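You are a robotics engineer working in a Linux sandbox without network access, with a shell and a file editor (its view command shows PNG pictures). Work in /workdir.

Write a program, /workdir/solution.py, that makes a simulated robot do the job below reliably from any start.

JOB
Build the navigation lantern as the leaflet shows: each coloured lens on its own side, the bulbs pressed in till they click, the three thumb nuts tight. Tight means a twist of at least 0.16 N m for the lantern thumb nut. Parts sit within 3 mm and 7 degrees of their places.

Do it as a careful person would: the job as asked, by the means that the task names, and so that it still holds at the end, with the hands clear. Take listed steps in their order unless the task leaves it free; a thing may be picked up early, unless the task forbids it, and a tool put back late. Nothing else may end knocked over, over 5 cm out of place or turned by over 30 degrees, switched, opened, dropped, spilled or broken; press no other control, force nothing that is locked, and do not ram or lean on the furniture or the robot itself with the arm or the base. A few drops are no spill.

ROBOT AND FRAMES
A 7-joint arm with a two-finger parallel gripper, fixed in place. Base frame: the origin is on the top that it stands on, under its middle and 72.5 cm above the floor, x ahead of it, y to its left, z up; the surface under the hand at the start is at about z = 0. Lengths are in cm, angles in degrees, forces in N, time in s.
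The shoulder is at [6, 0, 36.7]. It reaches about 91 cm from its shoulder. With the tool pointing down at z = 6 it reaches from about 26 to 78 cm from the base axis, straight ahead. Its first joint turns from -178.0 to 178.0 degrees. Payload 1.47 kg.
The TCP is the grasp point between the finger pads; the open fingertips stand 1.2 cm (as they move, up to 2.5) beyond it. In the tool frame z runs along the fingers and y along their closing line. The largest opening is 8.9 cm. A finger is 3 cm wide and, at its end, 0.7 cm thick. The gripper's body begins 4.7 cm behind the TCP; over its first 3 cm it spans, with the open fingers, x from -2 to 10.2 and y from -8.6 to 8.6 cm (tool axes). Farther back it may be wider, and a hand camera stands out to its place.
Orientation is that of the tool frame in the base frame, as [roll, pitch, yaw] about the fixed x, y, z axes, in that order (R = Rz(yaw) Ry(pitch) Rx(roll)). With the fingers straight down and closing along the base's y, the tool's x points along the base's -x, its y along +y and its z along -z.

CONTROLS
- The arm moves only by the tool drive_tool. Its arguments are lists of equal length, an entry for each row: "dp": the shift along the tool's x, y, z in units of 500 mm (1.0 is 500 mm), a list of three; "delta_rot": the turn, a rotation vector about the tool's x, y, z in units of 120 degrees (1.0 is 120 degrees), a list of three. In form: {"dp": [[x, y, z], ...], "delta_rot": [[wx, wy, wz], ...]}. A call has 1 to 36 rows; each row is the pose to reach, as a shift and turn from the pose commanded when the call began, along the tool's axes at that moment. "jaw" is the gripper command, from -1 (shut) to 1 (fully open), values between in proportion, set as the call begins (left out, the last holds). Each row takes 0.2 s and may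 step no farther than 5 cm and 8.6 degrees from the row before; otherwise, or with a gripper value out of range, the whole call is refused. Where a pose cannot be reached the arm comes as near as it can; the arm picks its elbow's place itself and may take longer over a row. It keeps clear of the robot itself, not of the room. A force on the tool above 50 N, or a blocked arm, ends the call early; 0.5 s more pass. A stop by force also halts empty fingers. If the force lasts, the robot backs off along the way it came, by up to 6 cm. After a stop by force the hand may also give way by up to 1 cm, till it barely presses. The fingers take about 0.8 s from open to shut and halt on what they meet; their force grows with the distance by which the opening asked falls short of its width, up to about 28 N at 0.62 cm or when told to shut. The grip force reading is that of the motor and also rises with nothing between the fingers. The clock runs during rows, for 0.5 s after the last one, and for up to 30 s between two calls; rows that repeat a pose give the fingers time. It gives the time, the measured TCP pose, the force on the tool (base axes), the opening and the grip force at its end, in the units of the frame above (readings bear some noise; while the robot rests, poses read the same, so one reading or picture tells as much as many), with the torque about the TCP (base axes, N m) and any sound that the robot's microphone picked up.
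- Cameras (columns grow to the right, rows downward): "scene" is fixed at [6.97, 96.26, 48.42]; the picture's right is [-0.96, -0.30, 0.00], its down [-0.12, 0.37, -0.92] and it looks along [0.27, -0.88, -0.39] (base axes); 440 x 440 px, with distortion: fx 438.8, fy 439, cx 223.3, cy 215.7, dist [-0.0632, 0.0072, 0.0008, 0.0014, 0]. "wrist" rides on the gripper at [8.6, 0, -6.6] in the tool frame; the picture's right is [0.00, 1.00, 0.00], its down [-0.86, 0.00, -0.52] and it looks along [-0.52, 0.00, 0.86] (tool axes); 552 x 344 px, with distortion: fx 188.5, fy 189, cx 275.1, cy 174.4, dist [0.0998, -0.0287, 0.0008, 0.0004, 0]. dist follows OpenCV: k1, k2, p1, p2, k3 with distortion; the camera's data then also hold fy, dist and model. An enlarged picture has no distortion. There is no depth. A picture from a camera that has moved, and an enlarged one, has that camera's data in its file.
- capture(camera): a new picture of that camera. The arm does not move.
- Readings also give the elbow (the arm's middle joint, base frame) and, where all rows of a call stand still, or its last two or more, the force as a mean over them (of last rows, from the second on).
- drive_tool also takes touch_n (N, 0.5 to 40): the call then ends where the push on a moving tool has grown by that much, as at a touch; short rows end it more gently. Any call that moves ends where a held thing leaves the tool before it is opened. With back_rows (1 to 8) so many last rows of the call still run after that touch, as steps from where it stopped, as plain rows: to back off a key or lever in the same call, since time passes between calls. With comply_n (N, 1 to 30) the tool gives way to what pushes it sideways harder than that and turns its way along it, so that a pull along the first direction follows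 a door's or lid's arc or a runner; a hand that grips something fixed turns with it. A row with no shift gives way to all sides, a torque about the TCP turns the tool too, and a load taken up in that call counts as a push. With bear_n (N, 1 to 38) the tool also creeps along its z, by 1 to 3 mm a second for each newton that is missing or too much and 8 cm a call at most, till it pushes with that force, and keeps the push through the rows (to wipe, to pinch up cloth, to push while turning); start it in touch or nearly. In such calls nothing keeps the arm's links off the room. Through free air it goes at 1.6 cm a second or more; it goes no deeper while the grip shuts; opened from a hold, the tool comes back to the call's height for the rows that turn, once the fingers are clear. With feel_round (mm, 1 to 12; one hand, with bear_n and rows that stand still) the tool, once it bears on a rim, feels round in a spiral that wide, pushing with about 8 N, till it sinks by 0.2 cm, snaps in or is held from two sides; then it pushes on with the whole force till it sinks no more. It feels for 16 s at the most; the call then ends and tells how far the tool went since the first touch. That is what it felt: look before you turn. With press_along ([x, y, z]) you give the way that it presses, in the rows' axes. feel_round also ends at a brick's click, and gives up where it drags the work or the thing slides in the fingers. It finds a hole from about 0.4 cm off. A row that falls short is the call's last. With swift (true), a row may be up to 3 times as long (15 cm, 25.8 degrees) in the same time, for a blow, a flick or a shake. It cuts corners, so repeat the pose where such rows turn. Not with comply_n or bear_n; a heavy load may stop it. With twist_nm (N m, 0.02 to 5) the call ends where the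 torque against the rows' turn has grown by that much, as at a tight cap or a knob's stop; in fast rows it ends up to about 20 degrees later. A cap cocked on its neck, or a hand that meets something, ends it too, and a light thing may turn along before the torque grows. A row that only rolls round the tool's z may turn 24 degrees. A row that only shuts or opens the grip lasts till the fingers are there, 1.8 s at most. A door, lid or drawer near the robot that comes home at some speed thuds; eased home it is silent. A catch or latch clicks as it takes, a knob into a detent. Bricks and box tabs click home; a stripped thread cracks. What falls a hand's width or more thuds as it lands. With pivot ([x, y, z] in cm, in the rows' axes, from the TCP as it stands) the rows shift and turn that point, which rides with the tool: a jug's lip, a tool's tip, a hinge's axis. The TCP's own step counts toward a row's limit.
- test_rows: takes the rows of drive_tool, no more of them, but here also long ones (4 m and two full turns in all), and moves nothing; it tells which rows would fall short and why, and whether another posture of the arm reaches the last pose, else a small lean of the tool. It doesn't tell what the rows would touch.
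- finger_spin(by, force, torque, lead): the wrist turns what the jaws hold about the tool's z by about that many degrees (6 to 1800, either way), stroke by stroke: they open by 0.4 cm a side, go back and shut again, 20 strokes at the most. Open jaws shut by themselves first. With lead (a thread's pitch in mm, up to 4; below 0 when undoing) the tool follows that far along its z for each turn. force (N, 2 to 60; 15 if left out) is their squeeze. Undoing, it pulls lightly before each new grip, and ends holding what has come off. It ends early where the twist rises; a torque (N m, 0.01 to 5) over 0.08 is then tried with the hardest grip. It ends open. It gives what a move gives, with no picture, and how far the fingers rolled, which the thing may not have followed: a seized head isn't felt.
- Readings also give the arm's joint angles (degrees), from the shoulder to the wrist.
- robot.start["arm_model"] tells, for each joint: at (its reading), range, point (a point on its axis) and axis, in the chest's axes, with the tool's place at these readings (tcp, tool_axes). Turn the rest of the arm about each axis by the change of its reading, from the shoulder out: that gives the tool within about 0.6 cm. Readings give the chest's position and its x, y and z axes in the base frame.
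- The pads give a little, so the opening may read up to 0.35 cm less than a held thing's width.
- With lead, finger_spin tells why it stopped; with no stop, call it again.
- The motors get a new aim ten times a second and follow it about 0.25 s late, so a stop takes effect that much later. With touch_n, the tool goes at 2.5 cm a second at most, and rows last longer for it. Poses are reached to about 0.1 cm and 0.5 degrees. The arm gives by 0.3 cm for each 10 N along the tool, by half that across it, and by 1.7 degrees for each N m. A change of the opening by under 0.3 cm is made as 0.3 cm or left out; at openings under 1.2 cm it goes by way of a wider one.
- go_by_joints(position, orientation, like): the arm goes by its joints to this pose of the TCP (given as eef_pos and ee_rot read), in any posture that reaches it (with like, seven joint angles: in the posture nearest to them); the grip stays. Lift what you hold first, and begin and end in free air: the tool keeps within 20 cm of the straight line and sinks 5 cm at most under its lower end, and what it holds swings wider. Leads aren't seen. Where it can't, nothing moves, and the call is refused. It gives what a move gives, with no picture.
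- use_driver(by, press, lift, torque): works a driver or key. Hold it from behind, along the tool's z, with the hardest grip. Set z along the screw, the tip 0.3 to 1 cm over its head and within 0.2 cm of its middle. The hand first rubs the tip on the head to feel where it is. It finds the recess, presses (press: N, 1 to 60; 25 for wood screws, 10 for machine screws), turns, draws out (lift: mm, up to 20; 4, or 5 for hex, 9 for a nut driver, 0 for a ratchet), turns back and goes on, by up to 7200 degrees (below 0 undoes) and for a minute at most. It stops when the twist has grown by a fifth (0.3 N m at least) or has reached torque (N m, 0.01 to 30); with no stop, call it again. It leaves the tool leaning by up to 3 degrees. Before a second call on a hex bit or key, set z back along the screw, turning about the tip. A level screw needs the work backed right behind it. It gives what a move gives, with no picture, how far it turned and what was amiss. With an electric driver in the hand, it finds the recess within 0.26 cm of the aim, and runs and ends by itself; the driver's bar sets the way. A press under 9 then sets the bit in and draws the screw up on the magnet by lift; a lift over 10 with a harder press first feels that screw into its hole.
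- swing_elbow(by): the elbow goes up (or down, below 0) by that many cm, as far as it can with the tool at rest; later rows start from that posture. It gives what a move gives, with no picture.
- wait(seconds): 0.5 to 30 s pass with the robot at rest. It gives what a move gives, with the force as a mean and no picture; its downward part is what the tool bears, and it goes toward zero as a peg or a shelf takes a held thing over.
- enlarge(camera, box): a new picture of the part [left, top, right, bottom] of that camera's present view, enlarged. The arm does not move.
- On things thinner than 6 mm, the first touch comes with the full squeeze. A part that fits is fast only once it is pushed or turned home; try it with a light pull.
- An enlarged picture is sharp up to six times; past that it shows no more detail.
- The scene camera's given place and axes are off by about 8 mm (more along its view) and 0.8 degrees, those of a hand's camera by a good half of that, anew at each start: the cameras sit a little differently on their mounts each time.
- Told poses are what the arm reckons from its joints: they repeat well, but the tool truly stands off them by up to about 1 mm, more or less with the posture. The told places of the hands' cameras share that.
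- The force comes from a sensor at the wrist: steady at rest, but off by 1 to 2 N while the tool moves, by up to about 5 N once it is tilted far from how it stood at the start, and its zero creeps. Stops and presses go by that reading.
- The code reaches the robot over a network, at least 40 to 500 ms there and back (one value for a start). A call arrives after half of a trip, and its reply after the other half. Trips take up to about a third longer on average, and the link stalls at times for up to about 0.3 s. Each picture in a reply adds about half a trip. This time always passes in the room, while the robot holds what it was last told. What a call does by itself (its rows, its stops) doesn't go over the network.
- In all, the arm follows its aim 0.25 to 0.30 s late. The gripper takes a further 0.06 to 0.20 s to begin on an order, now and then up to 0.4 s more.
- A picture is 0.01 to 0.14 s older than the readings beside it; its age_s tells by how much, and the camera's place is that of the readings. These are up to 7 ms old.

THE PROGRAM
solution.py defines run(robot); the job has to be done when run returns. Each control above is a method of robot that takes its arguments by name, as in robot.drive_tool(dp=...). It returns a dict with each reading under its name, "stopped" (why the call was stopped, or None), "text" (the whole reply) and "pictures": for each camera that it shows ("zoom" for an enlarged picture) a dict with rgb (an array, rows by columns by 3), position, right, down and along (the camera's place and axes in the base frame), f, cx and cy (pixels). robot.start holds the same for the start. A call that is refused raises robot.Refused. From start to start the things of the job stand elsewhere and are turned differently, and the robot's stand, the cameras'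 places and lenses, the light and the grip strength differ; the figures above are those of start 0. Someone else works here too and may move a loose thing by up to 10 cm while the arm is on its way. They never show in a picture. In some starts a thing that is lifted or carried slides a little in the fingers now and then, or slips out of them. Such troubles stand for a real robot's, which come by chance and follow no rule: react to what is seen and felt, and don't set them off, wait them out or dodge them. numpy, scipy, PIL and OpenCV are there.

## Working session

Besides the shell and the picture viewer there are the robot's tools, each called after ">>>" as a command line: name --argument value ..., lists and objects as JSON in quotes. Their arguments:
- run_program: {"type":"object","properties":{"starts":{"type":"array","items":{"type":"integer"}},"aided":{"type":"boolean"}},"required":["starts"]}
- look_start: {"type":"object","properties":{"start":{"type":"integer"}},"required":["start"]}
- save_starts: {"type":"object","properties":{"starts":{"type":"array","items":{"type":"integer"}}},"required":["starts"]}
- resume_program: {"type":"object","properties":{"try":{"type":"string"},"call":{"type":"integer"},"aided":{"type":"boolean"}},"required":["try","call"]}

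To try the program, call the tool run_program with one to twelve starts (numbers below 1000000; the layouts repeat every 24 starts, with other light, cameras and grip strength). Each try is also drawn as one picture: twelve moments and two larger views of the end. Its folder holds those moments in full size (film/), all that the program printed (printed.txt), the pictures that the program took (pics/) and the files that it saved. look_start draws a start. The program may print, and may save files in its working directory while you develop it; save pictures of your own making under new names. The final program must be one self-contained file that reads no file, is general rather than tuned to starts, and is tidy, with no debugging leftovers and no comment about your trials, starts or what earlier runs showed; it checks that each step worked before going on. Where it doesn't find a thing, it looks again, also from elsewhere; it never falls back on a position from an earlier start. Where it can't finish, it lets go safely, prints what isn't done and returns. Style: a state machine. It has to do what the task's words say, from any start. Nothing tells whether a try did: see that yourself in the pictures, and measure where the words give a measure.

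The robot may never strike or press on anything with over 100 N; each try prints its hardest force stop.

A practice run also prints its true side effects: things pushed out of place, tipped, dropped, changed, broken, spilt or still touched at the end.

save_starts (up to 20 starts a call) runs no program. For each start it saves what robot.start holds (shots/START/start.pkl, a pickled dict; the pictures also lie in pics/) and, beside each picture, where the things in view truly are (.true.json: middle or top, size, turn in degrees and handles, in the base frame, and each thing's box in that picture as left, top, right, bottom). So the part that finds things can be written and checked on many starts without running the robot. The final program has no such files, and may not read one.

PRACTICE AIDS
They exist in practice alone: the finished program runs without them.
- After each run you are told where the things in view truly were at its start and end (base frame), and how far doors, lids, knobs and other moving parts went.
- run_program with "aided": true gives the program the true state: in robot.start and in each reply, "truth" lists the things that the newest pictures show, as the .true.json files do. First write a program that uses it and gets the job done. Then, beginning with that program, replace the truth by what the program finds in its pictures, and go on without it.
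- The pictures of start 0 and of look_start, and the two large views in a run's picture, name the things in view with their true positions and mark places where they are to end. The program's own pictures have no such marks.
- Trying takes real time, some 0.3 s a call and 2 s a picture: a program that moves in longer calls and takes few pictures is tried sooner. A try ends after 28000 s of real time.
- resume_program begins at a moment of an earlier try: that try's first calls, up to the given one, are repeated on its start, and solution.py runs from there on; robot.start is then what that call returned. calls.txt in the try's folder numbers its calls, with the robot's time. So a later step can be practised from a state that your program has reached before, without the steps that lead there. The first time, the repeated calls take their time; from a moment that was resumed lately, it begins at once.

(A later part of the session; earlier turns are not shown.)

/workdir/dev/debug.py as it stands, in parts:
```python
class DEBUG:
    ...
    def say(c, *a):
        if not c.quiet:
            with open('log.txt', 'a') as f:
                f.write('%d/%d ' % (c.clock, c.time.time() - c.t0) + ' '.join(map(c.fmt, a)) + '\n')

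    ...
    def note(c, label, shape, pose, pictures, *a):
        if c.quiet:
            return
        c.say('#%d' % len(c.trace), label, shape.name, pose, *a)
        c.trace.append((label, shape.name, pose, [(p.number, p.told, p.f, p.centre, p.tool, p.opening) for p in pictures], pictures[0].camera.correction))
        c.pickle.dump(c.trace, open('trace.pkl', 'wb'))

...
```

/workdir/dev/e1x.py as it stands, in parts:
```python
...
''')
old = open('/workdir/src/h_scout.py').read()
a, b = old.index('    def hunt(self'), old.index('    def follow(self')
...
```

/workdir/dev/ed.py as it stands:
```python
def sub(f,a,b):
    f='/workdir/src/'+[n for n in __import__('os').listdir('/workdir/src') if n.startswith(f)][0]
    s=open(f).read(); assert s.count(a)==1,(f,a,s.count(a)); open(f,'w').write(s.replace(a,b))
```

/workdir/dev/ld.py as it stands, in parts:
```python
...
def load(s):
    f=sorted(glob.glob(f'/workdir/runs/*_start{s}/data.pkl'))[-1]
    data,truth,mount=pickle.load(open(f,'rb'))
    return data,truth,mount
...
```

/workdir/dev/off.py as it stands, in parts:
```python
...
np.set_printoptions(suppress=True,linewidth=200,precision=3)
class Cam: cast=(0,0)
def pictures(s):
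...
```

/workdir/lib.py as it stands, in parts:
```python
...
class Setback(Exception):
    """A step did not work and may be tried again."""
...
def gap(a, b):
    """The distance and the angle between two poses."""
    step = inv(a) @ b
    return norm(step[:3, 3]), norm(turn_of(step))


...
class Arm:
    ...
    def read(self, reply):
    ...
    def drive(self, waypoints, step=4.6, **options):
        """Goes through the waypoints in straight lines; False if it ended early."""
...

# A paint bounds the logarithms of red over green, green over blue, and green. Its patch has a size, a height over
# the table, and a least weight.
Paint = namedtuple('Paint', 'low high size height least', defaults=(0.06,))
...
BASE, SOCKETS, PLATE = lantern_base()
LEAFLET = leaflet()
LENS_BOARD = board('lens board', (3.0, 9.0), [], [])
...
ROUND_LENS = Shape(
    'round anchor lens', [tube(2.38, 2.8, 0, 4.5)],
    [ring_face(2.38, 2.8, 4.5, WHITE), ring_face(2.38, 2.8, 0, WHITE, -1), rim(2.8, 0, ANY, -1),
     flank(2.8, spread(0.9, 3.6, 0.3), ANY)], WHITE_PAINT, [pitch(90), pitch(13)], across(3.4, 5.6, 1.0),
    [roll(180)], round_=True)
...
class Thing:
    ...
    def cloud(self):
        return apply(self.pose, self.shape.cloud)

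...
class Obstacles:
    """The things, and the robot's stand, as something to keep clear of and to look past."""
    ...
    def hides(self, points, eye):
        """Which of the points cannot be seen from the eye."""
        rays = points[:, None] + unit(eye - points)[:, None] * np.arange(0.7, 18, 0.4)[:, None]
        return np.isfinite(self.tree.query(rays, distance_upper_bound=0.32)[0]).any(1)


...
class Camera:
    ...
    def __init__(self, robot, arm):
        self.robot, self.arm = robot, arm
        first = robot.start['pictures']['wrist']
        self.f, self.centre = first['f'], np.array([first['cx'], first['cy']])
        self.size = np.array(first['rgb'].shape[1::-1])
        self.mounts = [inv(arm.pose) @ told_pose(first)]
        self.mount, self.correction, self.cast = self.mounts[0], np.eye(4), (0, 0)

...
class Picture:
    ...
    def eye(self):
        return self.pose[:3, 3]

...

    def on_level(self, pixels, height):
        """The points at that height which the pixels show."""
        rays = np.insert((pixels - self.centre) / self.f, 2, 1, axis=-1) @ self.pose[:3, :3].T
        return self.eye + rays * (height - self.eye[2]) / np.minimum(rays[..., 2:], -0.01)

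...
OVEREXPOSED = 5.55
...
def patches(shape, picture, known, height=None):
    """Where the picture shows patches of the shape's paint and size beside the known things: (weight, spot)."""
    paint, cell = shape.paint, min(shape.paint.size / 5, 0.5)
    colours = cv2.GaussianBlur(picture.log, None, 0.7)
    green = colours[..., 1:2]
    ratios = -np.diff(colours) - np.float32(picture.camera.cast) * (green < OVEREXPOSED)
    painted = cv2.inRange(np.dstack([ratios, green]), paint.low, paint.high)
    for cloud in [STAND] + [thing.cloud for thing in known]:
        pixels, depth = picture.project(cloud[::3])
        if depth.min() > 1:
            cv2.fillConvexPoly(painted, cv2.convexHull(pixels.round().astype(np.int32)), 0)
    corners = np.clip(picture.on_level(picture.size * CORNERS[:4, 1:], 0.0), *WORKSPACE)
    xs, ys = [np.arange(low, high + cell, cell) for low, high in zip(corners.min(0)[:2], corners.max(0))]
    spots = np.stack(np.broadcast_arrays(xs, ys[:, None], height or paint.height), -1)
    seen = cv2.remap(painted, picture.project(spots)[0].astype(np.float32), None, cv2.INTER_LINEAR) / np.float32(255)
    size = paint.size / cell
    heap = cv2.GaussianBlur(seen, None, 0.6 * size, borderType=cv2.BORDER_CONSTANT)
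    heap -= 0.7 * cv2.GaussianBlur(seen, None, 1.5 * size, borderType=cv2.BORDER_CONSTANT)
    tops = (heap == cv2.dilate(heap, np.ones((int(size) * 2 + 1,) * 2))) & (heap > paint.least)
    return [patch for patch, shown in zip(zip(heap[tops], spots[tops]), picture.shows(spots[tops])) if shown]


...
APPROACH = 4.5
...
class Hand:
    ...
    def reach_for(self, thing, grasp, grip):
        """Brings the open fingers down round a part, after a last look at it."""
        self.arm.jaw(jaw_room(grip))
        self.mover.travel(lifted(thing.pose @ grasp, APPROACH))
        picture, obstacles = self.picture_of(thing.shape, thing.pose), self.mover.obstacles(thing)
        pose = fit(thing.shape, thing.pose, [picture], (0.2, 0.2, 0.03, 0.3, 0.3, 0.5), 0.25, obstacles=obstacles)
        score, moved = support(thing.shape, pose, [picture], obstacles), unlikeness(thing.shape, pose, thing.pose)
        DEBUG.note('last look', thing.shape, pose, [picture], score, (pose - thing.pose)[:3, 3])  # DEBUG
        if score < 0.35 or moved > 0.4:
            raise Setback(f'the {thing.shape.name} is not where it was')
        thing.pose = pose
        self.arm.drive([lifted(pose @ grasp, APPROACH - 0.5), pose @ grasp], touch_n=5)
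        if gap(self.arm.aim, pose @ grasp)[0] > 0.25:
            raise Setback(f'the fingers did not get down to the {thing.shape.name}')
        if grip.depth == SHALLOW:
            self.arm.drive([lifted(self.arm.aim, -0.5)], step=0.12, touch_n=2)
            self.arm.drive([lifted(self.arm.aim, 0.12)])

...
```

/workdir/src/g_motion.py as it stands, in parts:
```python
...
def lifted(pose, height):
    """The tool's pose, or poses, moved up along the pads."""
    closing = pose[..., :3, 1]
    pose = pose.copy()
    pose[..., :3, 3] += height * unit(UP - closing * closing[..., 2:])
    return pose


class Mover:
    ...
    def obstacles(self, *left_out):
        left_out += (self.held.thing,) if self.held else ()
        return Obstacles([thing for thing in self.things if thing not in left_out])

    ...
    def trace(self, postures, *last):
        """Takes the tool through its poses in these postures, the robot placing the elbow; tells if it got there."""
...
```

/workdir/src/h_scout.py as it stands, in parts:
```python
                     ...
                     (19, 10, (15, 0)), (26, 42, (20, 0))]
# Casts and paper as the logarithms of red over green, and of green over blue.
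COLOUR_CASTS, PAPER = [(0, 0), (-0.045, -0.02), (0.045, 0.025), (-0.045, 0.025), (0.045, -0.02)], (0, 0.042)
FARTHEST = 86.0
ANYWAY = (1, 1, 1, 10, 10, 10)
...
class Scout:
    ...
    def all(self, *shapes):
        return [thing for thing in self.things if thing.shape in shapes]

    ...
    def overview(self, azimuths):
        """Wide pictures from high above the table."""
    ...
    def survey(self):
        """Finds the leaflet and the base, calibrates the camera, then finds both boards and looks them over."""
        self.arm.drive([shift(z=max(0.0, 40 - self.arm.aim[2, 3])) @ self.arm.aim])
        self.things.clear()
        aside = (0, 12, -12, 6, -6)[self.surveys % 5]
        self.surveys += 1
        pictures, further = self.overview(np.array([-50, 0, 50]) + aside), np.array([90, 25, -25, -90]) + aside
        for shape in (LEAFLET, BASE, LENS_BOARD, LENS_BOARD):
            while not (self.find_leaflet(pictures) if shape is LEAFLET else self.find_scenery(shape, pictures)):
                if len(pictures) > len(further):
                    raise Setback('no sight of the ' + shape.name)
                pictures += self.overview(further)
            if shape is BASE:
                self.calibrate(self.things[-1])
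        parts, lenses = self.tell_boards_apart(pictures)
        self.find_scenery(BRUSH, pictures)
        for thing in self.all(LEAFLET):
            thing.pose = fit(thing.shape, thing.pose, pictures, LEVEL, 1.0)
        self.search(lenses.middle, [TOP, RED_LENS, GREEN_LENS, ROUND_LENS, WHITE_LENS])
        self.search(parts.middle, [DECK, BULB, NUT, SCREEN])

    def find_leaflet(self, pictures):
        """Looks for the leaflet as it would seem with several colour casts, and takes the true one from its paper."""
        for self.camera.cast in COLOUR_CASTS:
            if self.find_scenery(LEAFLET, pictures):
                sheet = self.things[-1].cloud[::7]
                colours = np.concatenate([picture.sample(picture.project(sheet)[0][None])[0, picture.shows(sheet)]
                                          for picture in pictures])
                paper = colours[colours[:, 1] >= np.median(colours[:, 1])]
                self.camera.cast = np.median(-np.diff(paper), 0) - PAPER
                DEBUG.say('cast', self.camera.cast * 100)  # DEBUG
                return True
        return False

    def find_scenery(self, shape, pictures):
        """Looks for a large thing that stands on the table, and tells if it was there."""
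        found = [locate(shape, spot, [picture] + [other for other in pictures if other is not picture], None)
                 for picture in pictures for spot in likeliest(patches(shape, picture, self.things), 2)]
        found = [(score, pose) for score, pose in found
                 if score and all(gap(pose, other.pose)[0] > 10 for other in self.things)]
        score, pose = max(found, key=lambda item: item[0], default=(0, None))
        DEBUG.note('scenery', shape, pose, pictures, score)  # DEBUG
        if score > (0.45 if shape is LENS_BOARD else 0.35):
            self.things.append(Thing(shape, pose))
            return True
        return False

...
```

```bash
cd /workdir/dev && cat > e58.py <<'E'
from ed import sub
sub('h_','''# Casts and paper as the logarithms of red over green, and of green over blue.
COLOUR_CASTS, PAPER = [(0, 0), (-0.045, -0.02), (0.045, 0.025), (-0.045, 0.025), (0.045, -0.02)], (0, 0.042)
''','''BOARD_TONE = np.array([0.171, 0.328, 5.12])
''')
sub('h_','''        for shape in (LEAFLET, BASE, LENS_BOARD, LENS_BOARD):
            while not (self.find_leaflet(pictures) if shape is LEAFLET else self.find_scenery(shape, pictures)):
                if len(pictures) > len(further):
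                    raise Setback('no sight of the ' + shape.name)
                pictures += self.overview(further)
''','''        self.judge_light(pictures)
        for shape in (LEAFLET, BASE, LENS_BOARD, LENS_BOARD):
            while not self.find_scenery(shape, pictures):
                if len(pictures) > len(further):
                    raise Setback('no sight of the ' + shape.name)
                pictures += self.overview(further)
                self.judge_light(pictures)
''')
s=open('/workdir/src/h_scout.py').read()
a=s.index('    def find_leaflet'); b=s.index('    def find_scenery')
sub('h_',s[a:b],'''    def judge_light(self, pictures):
        """Takes the colour cast and the exposure from the tone of the wooden boards."""
        offsets = np.concatenate([picture.tones().reshape(-1, 3) for picture in pictures]) - BOARD_TONE
        cast = np.zeros(3)
        for window in ((0.13, 0.09, 0.4), (0.06, 0.07, 0.25), (0.04, 0.06, 0.2)):
            wooden = offsets[(abs(offsets - cast) < window).all(1)]
            cast = np.median(wooden, 0) if len(wooden) else cast
        self.camera.cast = np.minimum(cast, 0.2)
        DEBUG.say('cast', cast * 100)  # DEBUG

''')
sub('e_','np.eye(4), (0, 0)','np.eye(4), np.zeros(3)')
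sub('e_','''    def on_level(self''','''    def tones(self):
        """For each pixel the logarithms of red over green, of green over blue, and of green."""
        colours = cv2.GaussianBlur(self.log, None, 0.7)
        return np.dstack([-np.diff(colours), colours[..., 1]])

    def on_level(self''')
sub('f_','''    colours = cv2.GaussianBlur(picture.log, None, 0.7)
    green = colours[..., 1:2]
    ratios = -np.diff(colours) - np.float32(picture.camera.cast) * (green < OVEREXPOSED)
    painted = cv2.inRange(np.dstack([ratios, green]), paint.low, paint.high)
''','''    tones, cast = picture.tones(), picture.camera.cast
    tones -= np.where(tones[..., 2:] < OVEREXPOSED, cast, np.clip(tones, np.minimum(cast, 0), np.maximum(cast, 0)))
    painted = cv2.inRange(tones, paint.low, paint.high)
''')
sub('c_','''# A paint bounds the logarithms of red over green, green over blue, and green. Its patch has a size, a height over
# the table, and a least weight.''','''# A paint bounds a picture's tones in neutral light. Its patch has a size, a height over the table, and a least weight.''')
sub('k_','''        if score < 0.35 or moved > 0.4:
            raise Setback(f'the {thing.shape.name} is not where it was')
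        thing.pose = pose
        self.arm.drive([lifted(pose @ grasp, APPROACH - 0.5), pose @ grasp], touch_n=5)
        if gap(self.arm.aim, pose @ grasp)[0] > 0.25:
''','''        if score > 0.35 and moved < 0.4:
            thing.pose = pose
        elif obstacles.hides(thing.cloud[::9], picture.eye).mean() < 0.4:
            raise Setback(f'the {thing.shape.name} is not where it was')
        self.arm.drive([lifted(thing.pose @ grasp, APPROACH - 0.5), thing.pose @ grasp], touch_n=5)
        if gap(self.arm.aim, thing.pose @ grasp)[0] > 0.25:
''')
sub('k_','"""Brings the open fingers down round a part, after a last look at it."""','"""Brings the open fingers down round a part, after a last look at it unless something hides it."""')
E
python e58.py; sed -i 's/class Cam: cast=(0,0)/class Cam: cast=np.zeros(3)/' off.py; cd ..; dev/mk.sh; cat > dev/t35.py <<'E'
import sys; sys.path.insert(0,'/workdir/dev')
from ov import *
tr=trace('037_start82'); t=tr[1]
for k in (67,69,71):
    _,shape,pose,pics=note(tr,k)
    k2=[i for i,x in enumerate(t) if x[1]=='round anchor lens' and x[2] is not None]
    lens=[t[i][2] for i in k2]
    for L in lens[-3:]:
        print(k,L[:3,3],Obstacles([Thing(ROUND_LENS,L)]).hides(Thing(shape,pose).cloud[::9],pics[0].eye).mean(), pics[0].eye)
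E
python dev/t35.py; cat dev/debug.py | head -60; cat src/g_motion.py
```

```text
67 [ 23.228 -14.102   3.811] 0.0 [ 30.016 -21.421   9.839]
67 [17.598 26.707  2.47 ] 0.0 [ 30.016 -21.421   9.839]
67 [ 33.617 -18.313   0.988] 1.0 [ 30.016 -21.421   9.839]
69 [ 23.228 -14.102   3.811] 0.0 [ 30.026 -21.485   8.046]
69 [17.598 26.707  2.47 ] 0.0 [ 30.026 -21.485   8.046]
69 [ 33.617 -18.313   0.988] 1.0 [ 30.026 -21.485   8.046]
71 [ 23.228 -14.102   3.811] 0.0 [ 30.046 -21.421   9.869]
71 [17.598 26.707  2.47 ] 0.0 [ 30.046 -21.421   9.869]
71 [ 33.617 -18.313   0.988] 1.0 [ 30.046 -21.421   9.869]


class DEBUG:
    import pickle, time
    count, trace, clock, t0, quiet = 0, [], 0, time.time(), False

    @classmethod
    def number(c):
        c.count += 1
        return c.count - 1

    @classmethod
    def fmt(c, v):
        if isinstance(v, np.ndarray) and v.shape == (4, 4):
            return '(%.2f %.2f %.2f|h%.1f t%.1f)' % (*v[:3, 3], bearing(v[:3, 0]), angle_between(v[:3, 2], UP))
        if isinstance(v, np.ndarray):
            return '[' + ' '.join('%.3g' % (round(x, 2) + 0) for x in v.ravel()) + ']'
        return '%.2f' % v if isinstance(v, float) else str(v)

    @classmethod
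    def say(c, *a):
        if not c.quiet:
            with open('log.txt', 'a') as f:
                f.write('%d/%d ' % (c.clock, c.time.time() - c.t0) + ' '.join(map(c.fmt, a)) + '\n')

    @classmethod
    def note(c, label, shape, pose, pictures, *a):
        if c.quiet:
            return
        c.say('#%d' % len(c.trace), label, shape.name, pose, *a)
        c.trace.append((label, shape.name, pose, [(p.number, p.told, p.f, p.centre, p.tool, p.opening) for p in pictures], pictures[0].camera.correction))
        c.pickle.dump(c.trace, open('trace.pkl', 'wb'))

    @classmethod
    def reply(c, r):
        c.clock = r.get('clock', c.clock)
        known = ('clock', 'eef_pos', 'ee_rot', 'ft_force', 'wrist_torque', 'opening', 'gripper_force', 'joint angles', 'elbow', 'chest', 'mean force', 'picture', 'text', 'arm_model', 'truth', 'joints allow')
        odd = [(k + ": " + str(v))[:(140 if "reach" in k else 60)] for k, v in r.items() if not k.startswith(known) and v is not None]
        if odd:
            c.say('   >', np.array(r['eef_pos']), 'F', np.array(r['ft_force']), 'op', r['opening'], *odd)

    points, RESUME, EARLY, CAP = [], None, False, 5400

    @classmethod
    def watch(c):
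        if c.time.time() - c.t0 > c.CAP:
            raise Stuck('real time cap')

    @classmethod
    def checkpoint(c, b, why):
        m = b.mover; ts = m.things; ix = lambda t: ts.index(t) if t in ts else None
        c.points.append(dict(why=why, clock=c.clock, things=[(t.shape.name, t.pose) for t in ts], seated=[ix(t) for t in b.seated], thing=ix(b.thing),
                             cast=m.camera.cast, mounts=list(m.camera.mounts), mount=m.camera.mount, correction=m.camera.correction, aim=b.arm.aim, opening=b.arm.opening, joints=b.arm.joints,
                             held=m.held and (ix(m.held.thing), m.held.pose, tuple(m.held.grip)), last_seen=list(b.last_seen)))
        c.say('checkpoint', len(c.points) - 1)
        c.pickle.dump(c.points, open('points.pkl', 'wb'))

    @classmethod
    def restore(c, b, p):
        by = {v.name: v for v in globals().values() if isinstance(v, Shape)}


# --------------------------------------------------------------------------------------------------------- motion

# What is held: the thing, its pose in the tool frame as last seen, the grip, and that pose as it was taken.
Held = namedtuple('Held', 'thing pose grip taken')


def lifted(pose, height):
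    """The tool's pose, or poses, moved up along the pads."""
    closing = pose[..., :3, 1]
    pose = pose.copy()
    pose[..., :3, 3] += height * unit(UP - closing * closing[..., 2:])
    return pose


class Mover:
    """Moves the hand through free air, clear of the known things."""

    def __init__(self, arm, camera, things):
        self.arm, self.chain, self.camera, self.things = arm, arm.chain, camera, things
        self.held = None

    def obstacles(self, *left_out):
        left_out += (self.held.thing,) if self.held else ()
        return Obstacles([thing for thing in self.things if thing not in left_out])

    def room(self, obstacles, pose, joints):
        """The clearance of the arm, the hand and what it holds."""
        room = min(obstacles.hand_room(pose, self.arm.opening, self.arm.opening),
                   obstacles.link_room(self.chain, joints))
        if self.held and room > 0:
            room = min(room, obstacles.distance(apply(pose @ self.held.pose, self.held.thing.shape.cloud[::3])).min())
        return room

    def climb(self, rungs, height, obstacles):
        """Adds postures to these that lead up to that height: straight up, as far as reach and room allow."""
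        pose = self.chain.forward(rungs[-1][None])[0][0]
        while pose[2, 3] < height - 0.5:
            outward = unit((pose[:3, 3] - 20 * pose[:3, 2] - self.chain.shoulder) * [1, 1, 0])
            steps = min(height - pose[2, 3], 4.0) * UP + np.outer((0, 1, -1, 2.2, -2.2, 5, -5), outward)
            options, strain = self.chain.solve([rigid(step) @ pose for step in steps], rungs[-1])
            least = min(self.room(obstacles, pose, rungs[-1]) - 0.1, 0.6)
            for step, joints in zip(steps[np.isfinite(strain)], options[np.isfinite(strain)]):
                if all(self.room(obstacles, rigid(share * step) @ pose, joints) > least for share in (0.5, 1)):
                    pose = rigid(step) @ pose
                    rungs.append(joints)
                    break
            else:
                return

    def sweep(self, start, end):
        """Joints at an even number of short steps along the straight way between two postures."""
        poses = self.chain.forward(np.linspace(start, end, 13))[0]
        distance, angle = 12 * np.max([gap(*pair) for pair in zip(poses, poses[1:])], 0)
        return np.linspace(start, end, 2 * math.ceil(max(distance / 4.2, angle / 7) - 0.02) + 1)

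    def clear_way(self, start, end, obstacles):
        """The lowest way between two postures that leaves room, less of it only near its ends.

        It is given as the postures that lead up from the start, and those that lead down to the end.
        """
        ends = self.chain.forward(np.array([start, end]))[0]
        rooms = np.array([self.room(obstacles, *at) for at in zip(ends, (start, end))])
        lowest = 0 if gap(*ends)[0] < 5 else np.clip(ends[1, 2, 3], 14, 22)
        up, down = [start], [end]
        for height in [lowest] + [height for height in (18, 22, 26, 30, 37, 44) if height > lowest]:
            self.climb(up, height, obstacles)
            self.climb(down, height, obstacles)
            joints = self.sweep(up[-1], down[-1])
            poses = self.chain.forward(joints)[0]
            needed = (rooms - 0.15 + 0.1 * norm(poses[:, None, :3, 3] - ends[:, :3, 3], axis=2)).min(1)
            if all(self.room(obstacles, *at) > min(room, 1.5) for *at, room in zip(poses, joints, needed)):
                return up, down[::-1]
        raise Setback('no clear way for the arm')

    def back_out(self, obstacles):
        """Takes the hand straight up out of a tight place."""
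        poses = [lifted(self.arm.aim, height) for height in range(0, 17, 2)]
        rooms = np.array([self.room(obstacles, pose, self.arm.joints) for pose in poses])
        free = np.argmax(rooms >= min(rooms.max() - 0.2, 2.5))
        if free:
            self.arm.drive([poses[free]], step=2)

    def travel(self, goal):
        """Goes to a pose in free air; by way of a perch if the arm has wound itself up."""
        if not self.follow_way(goal) or abs(self.arm.joints[2]) > 110:
            self.unwind()
            if not self.follow_way(goal):
                raise Setback('the arm could not follow its way')

    def follow_way(self, goal):
        """Takes the lowest clear way to the goal, and tells if the arm got there."""
        obstacles = self.obstacles()
        if gap(self.arm.aim, goal)[0] > 3:
            self.back_out(obstacles)
        start, end = self.chain.postures([self.arm.aim, goal])[0]
        start[6] += 360 * round((self.arm.joints[6] - start[6]) / 360)
        up, down = self.clear_way(start, end, obstacles)
        return (self.trace(up[1:]) and self.cross(up[-1], down[0], obstacles)
                and obstacles.link_room(self.chain, self.posture(goal)) > 0 and self.trace(down[1:-1], goal))

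    def posture(self, pose):
        """The joints that the arm would have in that pose, with its elbow as it is."""
        return self.chain.solve(pose, self.arm.joints)[0][0]

    def trace(self, postures, *last):
        """Takes the tool through its poses in these postures, the robot placing the elbow; tells if it got there."""
        poses = list(self.chain.forward(np.reshape(postures, (-1, 7)))[0])
        poses += [pose for pose in last if poses or max(gap(self.arm.aim, pose)) > 0.02]
        arrived = self.arm.drive(poses)
        if not arrived and 'out of reach' not in self.arm.text:
            raise Setback('the arm was stopped on its way')
        return arrived

    def cross(self, start, end, obstacles):
        """Sweeps to another posture: if it is far, by the joints where it can, lest the robot turn its wrist over."""
        if abs(end - start).max() > 20 and self.swing(end, obstacles):
            return True
        way = self.sweep(start, end)[::2]
        passed = np.argmin([sum(gap(self.arm.aim, pose)) for pose in self.chain.forward(way)[0]])
        if not self.trace(way[passed + 1:]):
            return self.swing(end, obstacles)
        elbows = self.chain.forward(np.array([self.arm.joints, end]))[1][:, 3]
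        if norm(elbows[0] - elbows[1]) > 8 or abs(self.arm.joints - end)[4:].max() > 60:
            DEBUG.say('travel', self.arm.joints.round(), end.round())  # DEBUG
            self.swing(end, obstacles)
        return True

    def swing(self, end, obstacles):
        """Goes to a posture by the joints, if there is room for that and the robot will."""
        joints = self.sweep(self.posture(self.arm.aim), end)
        clear = all(self.room(obstacles, *at) > 0.8 for at in zip(self.chain.forward(joints)[0], joints))
        done = clear and self.arm.sweep(joints)
        DEBUG.say('swing', clear, done, int(np.ptp(joints, axis=0).max()), 'off', int(abs(self.arm.joints - end).max()), end.round())  # DEBUG
        return done

    def perch(self, azimuth):
        """A pose high over the table, from which the camera sees far."""
        return rigid(self.chain.shoulder * [1, 1, 0] + polar(42, azimuth, 45)) @ spin(azimuth) @ DOWN @ pitch(30)

    def unwind(self):
        """Takes the arm up to a perch, and into its usual posture there."""
        self.arm.drive([shift(z=max(0.0, 36 - self.arm.aim[2, 3])) @ self.arm.aim])
        pose = self.perch(bearing(self.arm.aim[:3, 3] - self.chain.shoulder))
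        self.arm.settle(pose, self.arm.joints)
        self.arm.sweep(self.sweep(self.posture(self.arm.aim), self.chain.postures(pose)[0][0]))
        DEBUG.say('unwound', self.arm.joints.round())  # DEBUG

    def look_from(self, point, distance=26.0, slant=15.0, sight=(20, 0), unlike=(), ignoring=()):
        """Takes the camera to where it sees the point, about so far from the vertical, and not as from unlike.

        The sight tells how far the line of sight is off the tool's axis: toward the fingers, and sideways.
        """
        back = apply(roll(sight[1]) @ pitch(-sight[0]), -UP)
        options = []
        for heading, lean, reach in itertools.product(range(0, 360, 15), range(-30, 60, 10), (1, 1.25)):
            turn = spin(heading) @ DOWN @ pitch(lean)
            toward = apply(turn, back)
            if all(angle_between(toward, eye - point) > 30 for eye in unlike):
                eye = point + reach * distance * toward
                options.append((rigid(eye - apply(turn, self.camera.mount[:3, 3])) @ turn,
                                abs(angle_between(toward, UP) - slant) / 25 + 3 * (reach - 1), eye))
        joints, strain = self.chain.postures([pose for pose, _, _ in options])
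        costs = strain + [cost for _, cost, _ in options] + abs(joints - self.arm.joints).max(1) / 100
        obstacles, screens = self.obstacles(), self.obstacles(*ignoring)
        spots = point + 0.8 * np.vstack([np.eye(3), -np.eye(3)[:2]])
        lowest, best = np.inf, None
        for i in np.argsort(costs):
            if costs[i] >= lowest:
                break
            cost = costs[i] + 4 * screens.hides(spots, options[i][2]).mean()
            if cost < lowest and self.room(obstacles, options[i][0], joints[i]) > 2:
                lowest, best = cost, options[i][0]
        if best is None:
            raise Setback('no place to look from')
        self.travel(best)
```

```bash
cd /workdir && dev/mk.sh d && echo "DEBUG.CAP=330" >> solution.py && tail -3 solution.py; cat dev/mk.sh
```

```text
            c.restore(b, c.pickle.loads(c.RESUME))
            return State.CHOOSE
DEBUG.CAP=330
#!/bin/bash
# lib.py always; "d": solution.py with logging; "f": final solution.py
cd /workdir; cat src/[a-z]_*.py dev/debug.py > lib.py
if [ "$1" = d ]; then cp lib.py solution.py; fi
if [ "$1" = f ]; then cat src/[a-z]_*.py | grep -v '# DEBUG$' > solution.py; fi
```

>>> run_program --starts '[502,527,528,555,508,521]'

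```text
start 502: the program ran to its end; ended at 231 s after 169 calls; force stops 0; side effects: none; picture: runs/041_start502/film.png
truly, at the start (base frame, cm): lantern base middle [29.3, -29.2, 7.5], turned -92.0 degrees; red port lens middle [20.5, -12.0, 3.2], turned -90.0 degrees; light screen middle [20.5, -45.5, 3.1], turned -90.0 degrees; white stern lens middle [26.3, -12.7, 3.2], turned 70.0 degrees; light screen middle [20.5, -53.5, 3.1], turned -90.0 degrees; green starboard lens middle [20.5, 1.5, 3.2], turned -90.0 degrees; light screen middle [20.5, -61.5, 3.1], turned -90.0 degrees; middle deck middle [38.3, -48.2, 2.6], turned -90.0 degrees; round anchor lens middle [41.9, -11.8, 3.2], turned 165.0 degrees; lantern top middle [42.0, 2.7, 2.7], turned -49.0 degrees; lantern bulb middle [26.5, -44.5, 2.7], turned -90.0 degrees; lantern bulb middle [43.0, -58.8, 1.7], turned -85.0 degrees; lantern bulb middle [26.5, -56.5, 2.7], turned -90.0 degrees; lantern bulb middle [30.0, -66.6, 1.7], turned 172.0 degrees; lantern thumb nut middle [34.0, -60.3, 1.7], turned 148.0 degrees; lantern thumb nut middle [38.4, -60.3, 1.7], turned -13.0 degrees
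truly, at the end (base frame, cm): lantern base middle [29.3, -29.2, 7.5], turned -92.0 degrees; red port lens middle [20.5, -12.0, 3.2], turned -90.0 degrees; light screen middle [20.5, -45.5, 3.1], turned -90.0 degrees; white stern lens middle [26.3, -12.7, 3.2], turned 70.0 degrees; light screen middle [20.5, -53.5, 3.1], turned -90.0 degrees; green starboard lens middle [20.5, 1.5, 3.2], turned -90.0 degrees; light screen middle [20.5, -61.5, 3.1], turned -90.0 degrees; middle deck middle [38.2, -48.2, 2.6], turned -90.0 degrees; round anchor lens middle [41.9, -11.8, 3.2], turned 165.0 degrees; lantern top middle [42.0, 2.7, 2.7], turned -49.0 degrees; lantern bulb middle [27.6, -31.4, 5.2], turned 145.0 degrees; lantern bulb middle [28.9, -1.9, 2.7], turned 70.0 degrees; lantern bulb middle [32.1, -29.3, 5.2], turned -93.0 degrees; lantern bulb middle [30.0, -66.4, 1.7], turned 82.0 degrees; lantern thumb nut middle [34.0, -60.3, 1.7], turned 148.0 degrees; lantern thumb nut middle [38.4, -60.3, 1.7], turned -13.0 degrees
Giving up: real time cap. Not done: bulb, light screen, light screen, light screen, green starboard lens, white stern lens, red port lens, middle deck, bulb, round anchor lens, lantern top, thumb nut, thumb nut, thumb nut, tightening the nuts.

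start 527: the program ran to its end; ended at 246 s after 176 calls; force stops 0; side effects: none; picture: runs/041_start527/film.png
truly, at the start (base frame, cm): lantern base middle [29.7, -35.2, 7.5], turned -94.0 degrees; red port lens middle [19.1, -13.9, 3.2], turned -96.0 degrees; light screen middle [20.5, -50.5, 3.1], turned -90.0 degrees; white stern lens middle [25.2, -14.0, 3.2], turned -96.0 degrees; light screen middle [20.5, -58.5, 3.1], turned -90.0 degrees; green starboard lens middle [20.4, -0.5, 3.2], turned -96.0 degrees; light screen middle [20.5, -66.5, 3.1], turned -90.0 degrees; middle deck middle [38.3, -53.2, 2.6], turned -90.0 degrees; round anchor lens middle [42.6, -22.1, 2.9], turned -170.0 degrees; lantern top middle [44.3, 3.5, 2.4], turned 28.0 degrees; lantern bulb middle [26.5, -49.5, 2.7], turned -90.0 degrees; lantern bulb middle [29.5, -48.6, 1.7], turned -97.0 degrees; lantern bulb middle [26.5, -61.5, 2.7], turned -90.0 degrees; lantern bulb middle [31.0, -73.6, 1.2], turned -57.0 degrees; lantern thumb nut middle [34.2, -66.0, 1.7], turned -114.0 degrees; lantern thumb nut middle [39.6, -66.8, 1.7], turned -135.0 degrees
truly, at the end (base frame, cm): lantern base middle [29.7, -35.2, 7.5], turned -94.0 degrees; red port lens middle [19.1, -13.9, 3.2], turned -96.0 degrees; light screen middle [20.5, -50.5, 3.1], turned -90.0 degrees; white stern lens middle [25.2, -14.0, 3.2], turned -96.0 degrees; light screen middle [20.5, -58.5, 3.1], turned -90.0 degrees; green starboard lens middle [20.4, -0.5, 3.2], turned -96.0 degrees; light screen middle [20.5, -66.5, 3.1], turned -90.0 degrees; middle deck middle [38.2, -53.2, 2.6], turned -90.0 degrees; round anchor lens middle [42.6, -22.1, 2.9], turned -170.0 degrees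; lantern top middle [44.3, 3.5, 2.4], turned 28.0 degrees; lantern bulb middle [32.5, -35.4, 5.2], turned -101.0 degrees; lantern bulb middle [29.5, -48.6, 1.7], turned -97.0 degrees; lantern bulb middle [28.0, -37.4, 5.2], turned 145.0 degrees; lantern bulb middle [34.8, -15.0, 2.7], turned 31.0 degrees; lantern thumb nut middle [34.2, -66.0, 1.7], turned -114.0 degrees; lantern thumb nut middle [39.6, -66.8, 1.7], turned -135.0 degrees
Giving up: real time cap. Not done: bulb, light screen, light screen, light screen, green starboard lens, white stern lens, red port lens, middle deck, bulb, round anchor lens, lantern top, thumb nut, thumb nut, thumb nut, tightening the nuts.

start 528: the program ran to its end; ended at 236 s after 163 calls; force stops 0; side effects: none; picture: runs/041_start528/film.png
truly, at the start (base frame, cm): lantern base middle [32.4, 7.0, 7.5], turned 88.0 degrees; red port lens middle [20.5, 23.0, 3.2], turned -90.0 degrees; light screen middle [20.5, -10.5, 3.1], turned -90.0 degrees; white stern lens middle [26.6, 25.5, 3.2], turned 85.0 degrees; light screen middle [20.5, -18.5, 3.1], turned -90.0 degrees; green starboard lens middle [20.5, 36.5, 3.2], turned -90.0 degrees; light screen middle [20.5, -26.5, 3.1], turned -90.0 degrees; middle deck middle [39.3, -15.4, 2.6], turned -90.0 degrees; round anchor lens middle [40.0, 21.6, 3.2], turned 105.0 degrees; lantern top middle [37.6, 43.0, 2.6], turned 38.0 degrees; lantern bulb middle [31.8, -4.1, 0.8], turned 63.0 degrees; lantern bulb middle [28.8, -17.2, 1.7], turned -39.0 degrees; lantern bulb middle [26.5, -21.5, 2.7], turned -90.0 degrees; lantern bulb middle [31.5, -35.5, 0.8], turned 12.0 degrees; lantern thumb nut middle [38.0, -24.9, 1.7], turned 97.0 degrees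; lantern thumb nut middle [33.3, -31.0, 1.7], turned -25.0 degrees
truly, at the end (base frame, cm): lantern base middle [32.4, 7.0, 7.5], turned 88.0 degrees; red port lens middle [20.5, 23.0, 3.2], turned -90.0 degrees; light screen middle [20.5, -10.5, 3.1], turned -90.0 degrees; white stern lens middle [26.6, 25.5, 3.2], turned 85.0 degrees; light screen middle [20.5, -18.5, 3.1], turned -90.0 degrees; green starboard lens middle [20.5, 36.5, 3.2], turned -90.0 degrees; light screen middle [20.5, -26.5, 3.1], turned -90.0 degrees; middle deck middle [39.2, -15.4, 2.6], turned -90.0 degrees; round anchor lens middle [40.0, 21.6, 3.2], turned 105.0 degrees; lantern top middle [37.6, 43.0, 2.6], turned 38.0 degrees; lantern bulb middle [31.8, -4.1, 0.8], turned 63.0 degrees; lantern bulb middle [26.9, 36.8, 1.7], turned 30.0 degrees; lantern bulb middle [34.0, 9.2, 5.2], turned -66.0 degrees; lantern bulb middle [29.6, 7.0, 5.2], turned 50.0 degrees; lantern thumb nut middle [38.0, -24.9, 1.7], turned 97.0 degrees; lantern thumb nut middle [33.3, -31.0, 1.7], turned -25.0 degrees
Giving up: real time cap. Not done: bulb, light screen, light screen, light screen, green starboard lens, white stern lens, red port lens, middle deck, bulb, round anchor lens, lantern top, thumb nut, thumb nut, thumb nut, tightening the nuts.

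start 555: the program ran to its end; ended at 231 s after 164 calls; force stops 0; side effects: none; picture: runs/041_start555/film.png
truly, at the start (base frame, cm): lantern base middle [31.2, 5.3, 7.5], turned -11.0 degrees; red port lens middle [20.5, 23.0, 3.2], turned -90.0 degrees; light screen middle [20.5, -10.5, 3.1], turned -90.0 degrees; white stern lens middle [30.0, 30.9, 3.2], turned 81.0 degrees; light screen middle [20.5, -18.5, 3.1], turned -90.0 degrees; green starboard lens middle [20.5, 36.5, 3.2], turned -90.0 degrees; light screen middle [20.5, -26.5, 3.1], turned -90.0 degrees; middle deck middle [38.3, -13.2, 2.6], turned -90.0 degrees; round anchor lens middle [38.9, 23.8, 3.2], turned -141.0 degrees; lantern top middle [43.4, 43.2, 2.4], turned -114.0 degrees; lantern bulb middle [40.9, -24.7, 1.7], turned -24.0 degrees; lantern bulb middle [35.1, -33.4, 1.2], turned -125.0 degrees; lantern bulb middle [26.5, -21.5, 2.7], turned -90.0 degrees; lantern bulb middle [31.8, -34.6, 0.8], turned 19.0 degrees; lantern thumb nut middle [32.5, -24.5, 1.7], turned -90.0 degrees; lantern thumb nut middle [39.9, -29.7, 1.7], turned 13.0 degrees
truly, at the end (base frame, cm): lantern base middle [31.2, 5.3, 7.5], turned -11.0 degrees; red port lens middle [20.5, 23.0, 3.2], turned -90.0 degrees; light screen middle [20.5, -10.5, 3.1], turned -90.0 degrees; white stern lens middle [30.0, 30.9, 3.2], turned 81.0 degrees; light screen middle [20.5, -18.5, 3.1], turned -90.0 degrees; green starboard lens middle [20.5, 36.5, 3.2], turned -90.0 degrees; light screen middle [20.5, -26.5, 3.1], turned -90.0 degrees; middle deck middle [38.3, -13.2, 2.6], turned -90.0 degrees; round anchor lens middle [38.9, 23.8, 3.2], turned -141.0 degrees; lantern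 top middle [43.4, 43.2, 2.4], turned -114.0 degrees; lantern bulb middle [31.7, 8.0, 5.2], turned -17.0 degrees; lantern bulb middle [35.1, -33.4, 1.2], turned -125.0 degrees; lantern bulb middle [33.2, 3.3, 5.2], turned 24.0 degrees; lantern bulb middle [31.8, -34.6, 0.8], turned 19.0 degrees; lantern thumb nut middle [32.5, -24.5, 1.7], turned -90.0 degrees; lantern thumb nut middle [39.9, -29.7, 1.7], turned 13.0 degrees
Giving up: real time cap. Not done: bulb, light screen, light screen, light screen, green starboard lens, white stern lens, red port lens, middle deck, bulb, round anchor lens, lantern top, thumb nut, thumb nut, thumb nut, tightening the nuts.

start 508: the program ran to its end; ended at 260 s after 167 calls; force stops 0; side effects: none; picture: runs/041_start508/film.png
truly, at the start (base frame, cm): lantern base middle [35.5, 5.6, 7.5], turned 89.0 degrees; red port lens middle [19.8, 23.3, 3.2], turned -92.0 degrees; light screen middle [20.5, -10.5, 3.1], turned -90.0 degrees; white stern lens middle [25.9, 23.6, 3.2], turned -92.0 degrees; light screen middle [20.5, -18.5, 3.1], turned -90.0 degrees; green starboard lens middle [20.3, 36.8, 3.2], turned -92.0 degrees; light screen middle [20.5, -26.5, 3.1], turned -90.0 degrees; middle deck middle [38.3, -13.2, 2.6], turned -90.0 degrees; round anchor lens middle [41.0, 23.5, 3.2], turned 73.0 degrees; lantern top middle [35.7, 39.9, 2.9], turned -78.0 degrees; lantern bulb middle [26.5, -9.5, 2.7], turned -90.0 degrees; lantern bulb middle [24.3, -6.1, 1.7], turned 0.0 degrees; lantern bulb middle [35.2, -28.4, 1.7], turned 143.0 degrees; lantern bulb middle [26.5, -27.5, 2.7], turned -90.0 degrees; lantern thumb nut middle [35.3, -24.0, 1.7], turned 7.0 degrees; lantern thumb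 nut middle [35.9, -33.5, 1.2], turned 177.0 degrees
truly, at the end (base frame, cm): lantern base middle [35.5, 5.6, 7.5], turned 89.0 degrees; red port lens middle [19.8, 23.3, 3.2], turned -92.0 degrees; light screen middle [20.5, -10.5, 3.1], turned -90.0 degrees; white stern lens middle [25.9, 23.6, 3.2], turned -92.0 degrees; light screen middle [20.5, -18.5, 3.1], turned -90.0 degrees; green starboard lens middle [20.3, 36.8, 3.2], turned -92.0 degrees; light screen middle [20.5, -26.5, 3.1], turned -90.0 degrees; middle deck middle [38.3, -13.2, 2.6], turned -90.0 degrees; round anchor lens middle [41.0, 23.5, 3.2], turned 73.0 degrees; lantern bulb middle [32.7, 5.6, 5.2], turned -4.0 degrees; lantern bulb middle [24.3, -6.2, 1.7], turned -87.0 degrees; lantern bulb middle [40.0, -27.7, 2.7], turned 151.0 degrees; lantern bulb middle [37.1, 7.9, 5.2], turned -56.0 degrees; lantern thumb nut middle [35.3, -24.0, 1.7], turned 7.0 degrees; lantern thumb nut middle [35.9, -33.5, 1.2], turned 177.0 degrees; lantern thumb nut middle [43.8, -23.4, 1.7], turned 145.0 degrees
Giving up: real time cap. Not done: bulb, light screen, light screen, light screen, green starboard lens, white stern lens, red port lens, middle deck, bulb, round anchor lens, lantern top, thumb nut, thumb nut, thumb nut, tightening the nuts.

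start 521: the program ran to its end; ended at 243 s after 179 calls; force stops 0; side effects: none; picture: runs/041_start521/film.png
truly, at the start (base frame, cm): lantern base middle [29.5, 45.5, 7.5], turned -90.0 degrees; red port lens middle [19.8, 62.2, 3.2], turned -86.0 degrees; light screen middle [20.5, 29.5, 3.1], turned -90.0 degrees; white stern lens middle [34.6, 63.8, 3.2], turned 179.0 degrees; light screen middle [20.5, 21.5, 3.1], turned -90.0 degrees; green starboard lens middle [18.9, 75.7, 3.2], turned -86.0 degrees; light screen middle [20.5, 13.5, 3.1], turned -90.0 degrees; middle deck middle [38.3, 26.8, 2.6], turned -90.0 degrees; round anchor lens middle [43.4, 56.1, 2.8], turned -106.0 degrees; lantern top middle [30.7, 78.4, 2.7], turned 164.0 degrees; lantern bulb middle [26.5, 30.5, 2.7], turned -90.0 degrees; lantern bulb middle [40.2, 11.0, 1.7], turned -166.0 degrees; lantern bulb middle [45.3, 10.6, 1.7], turned 94.0 degrees; lantern bulb middle [31.4, 3.5, 0.8], turned 121.0 degrees; lantern thumb nut middle [35.4, 16.2, 1.7], turned -177.0 degrees; lantern thumb nut middle [42.6, 16.7, 1.7], turned 55.0 degrees
truly, at the end (base frame, cm): lantern base middle [29.5, 45.5, 7.5], turned -90.0 degrees; red port lens middle [19.8, 62.2, 3.2], turned -86.0 degrees; light screen middle [20.5, 29.5, 3.1], turned -90.0 degrees; white stern lens middle [34.6, 63.8, 3.2], turned 179.0 degrees; light screen middle [20.5, 21.5, 3.1], turned -90.0 degrees; green starboard lens middle [18.9, 75.7, 3.2], turned -86.0 degrees; light screen middle [20.5, 13.5, 3.1], turned -90.0 degrees; middle deck middle [38.3, 26.8, 2.6], turned -90.0 degrees; round anchor lens middle [43.4, 56.1, 2.8], turned -106.0 degrees; lantern top middle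 [30.7, 78.4, 2.7], turned 164.0 degrees; lantern bulb middle [27.9, 43.2, 5.2], turned -1.0 degrees; lantern bulb middle [40.2, 11.0, 1.7], turned -166.0 degrees; lantern bulb middle [32.3, 45.5, 5.2], turned 168.0 degrees; lantern bulb middle [31.4, 3.5, 0.8], turned 121.0 degrees; lantern thumb nut middle [35.4, 16.2, 1.7], turned -177.0 degrees; lantern thumb nut middle [42.6, 16.7, 1.7], turned 55.0 degrees
Giving up: real time cap. Not done: bulb, bulb, light screen, light screen, light screen, green starboard lens, white stern lens, red port lens, middle deck, bulb, round anchor lens, lantern top, thumb nut, thumb nut, thumb nut, tightening the nuts.
```

```bash
cd /workdir && for d in runs/041_*; do echo "$d $(grep ' cast ' $d/log.txt | cut -d' ' -f2-) | $(grep scenery $d/log.txt | awk '{print $NF}' | tr '\n' ' ') | ex $(grep -c examine $d/log.txt) | $(grep SETBACK $d/log.txt | cut -d' ' -f3- | tr '\n' ';')"; python - <<E
import pickle,collections
p=pickle.load(open('$d/points.pkl','rb'))[0]; c=collections.Counter(n for n,_ in p['things'])
want={'leaflet':1,'lantern base':1,'lens board':1,'parts board':1,'brush':1,'middle deck':1,'lantern top':1,'red port lens':1,'green starboard lens':1,'white stern lens':1,'round anchor lens':1,'bulb':4,'thumb nut':3,'light screen':3}
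print('   missing',{k:v-c[k] for k,v in want.items() if c[k]!=v})
E
done
```

```text
runs/041_start502 cast [-9.52 -5.6 8.86] | 0.62 0.72 0.83 0.75 0.79  | ex 23 | 
   missing {}
runs/041_start508 cast [1.9 0.8 -5.27] | 0.49 0.57 0.81 0.74 0.77  | ex 19 | the fingers did not get down to the bulb;
   missing {}
runs/041_start521 cast [7.08 1.55 -8.9] | 0.66 0.75 0.87 0.75 0.86  | ex 21 | 
   missing {}
runs/041_start527 cast [-9.27 -4.71 -4.74] | 0.59 0.73 0.89 0.77 0.56  | ex 23 | 
   missing {'bulb': 1}
runs/041_start528 cast [1.02 -1.77 7.8] | 0.60 0.75 0.83 0.76 0.83  | ex 21 | 
   missing {}
runs/041_start555 cast [-4.43 2.41 14.3] | 0.52 0.56 0.82 0.76 0.78  | ex 22 | 
   missing {}
```

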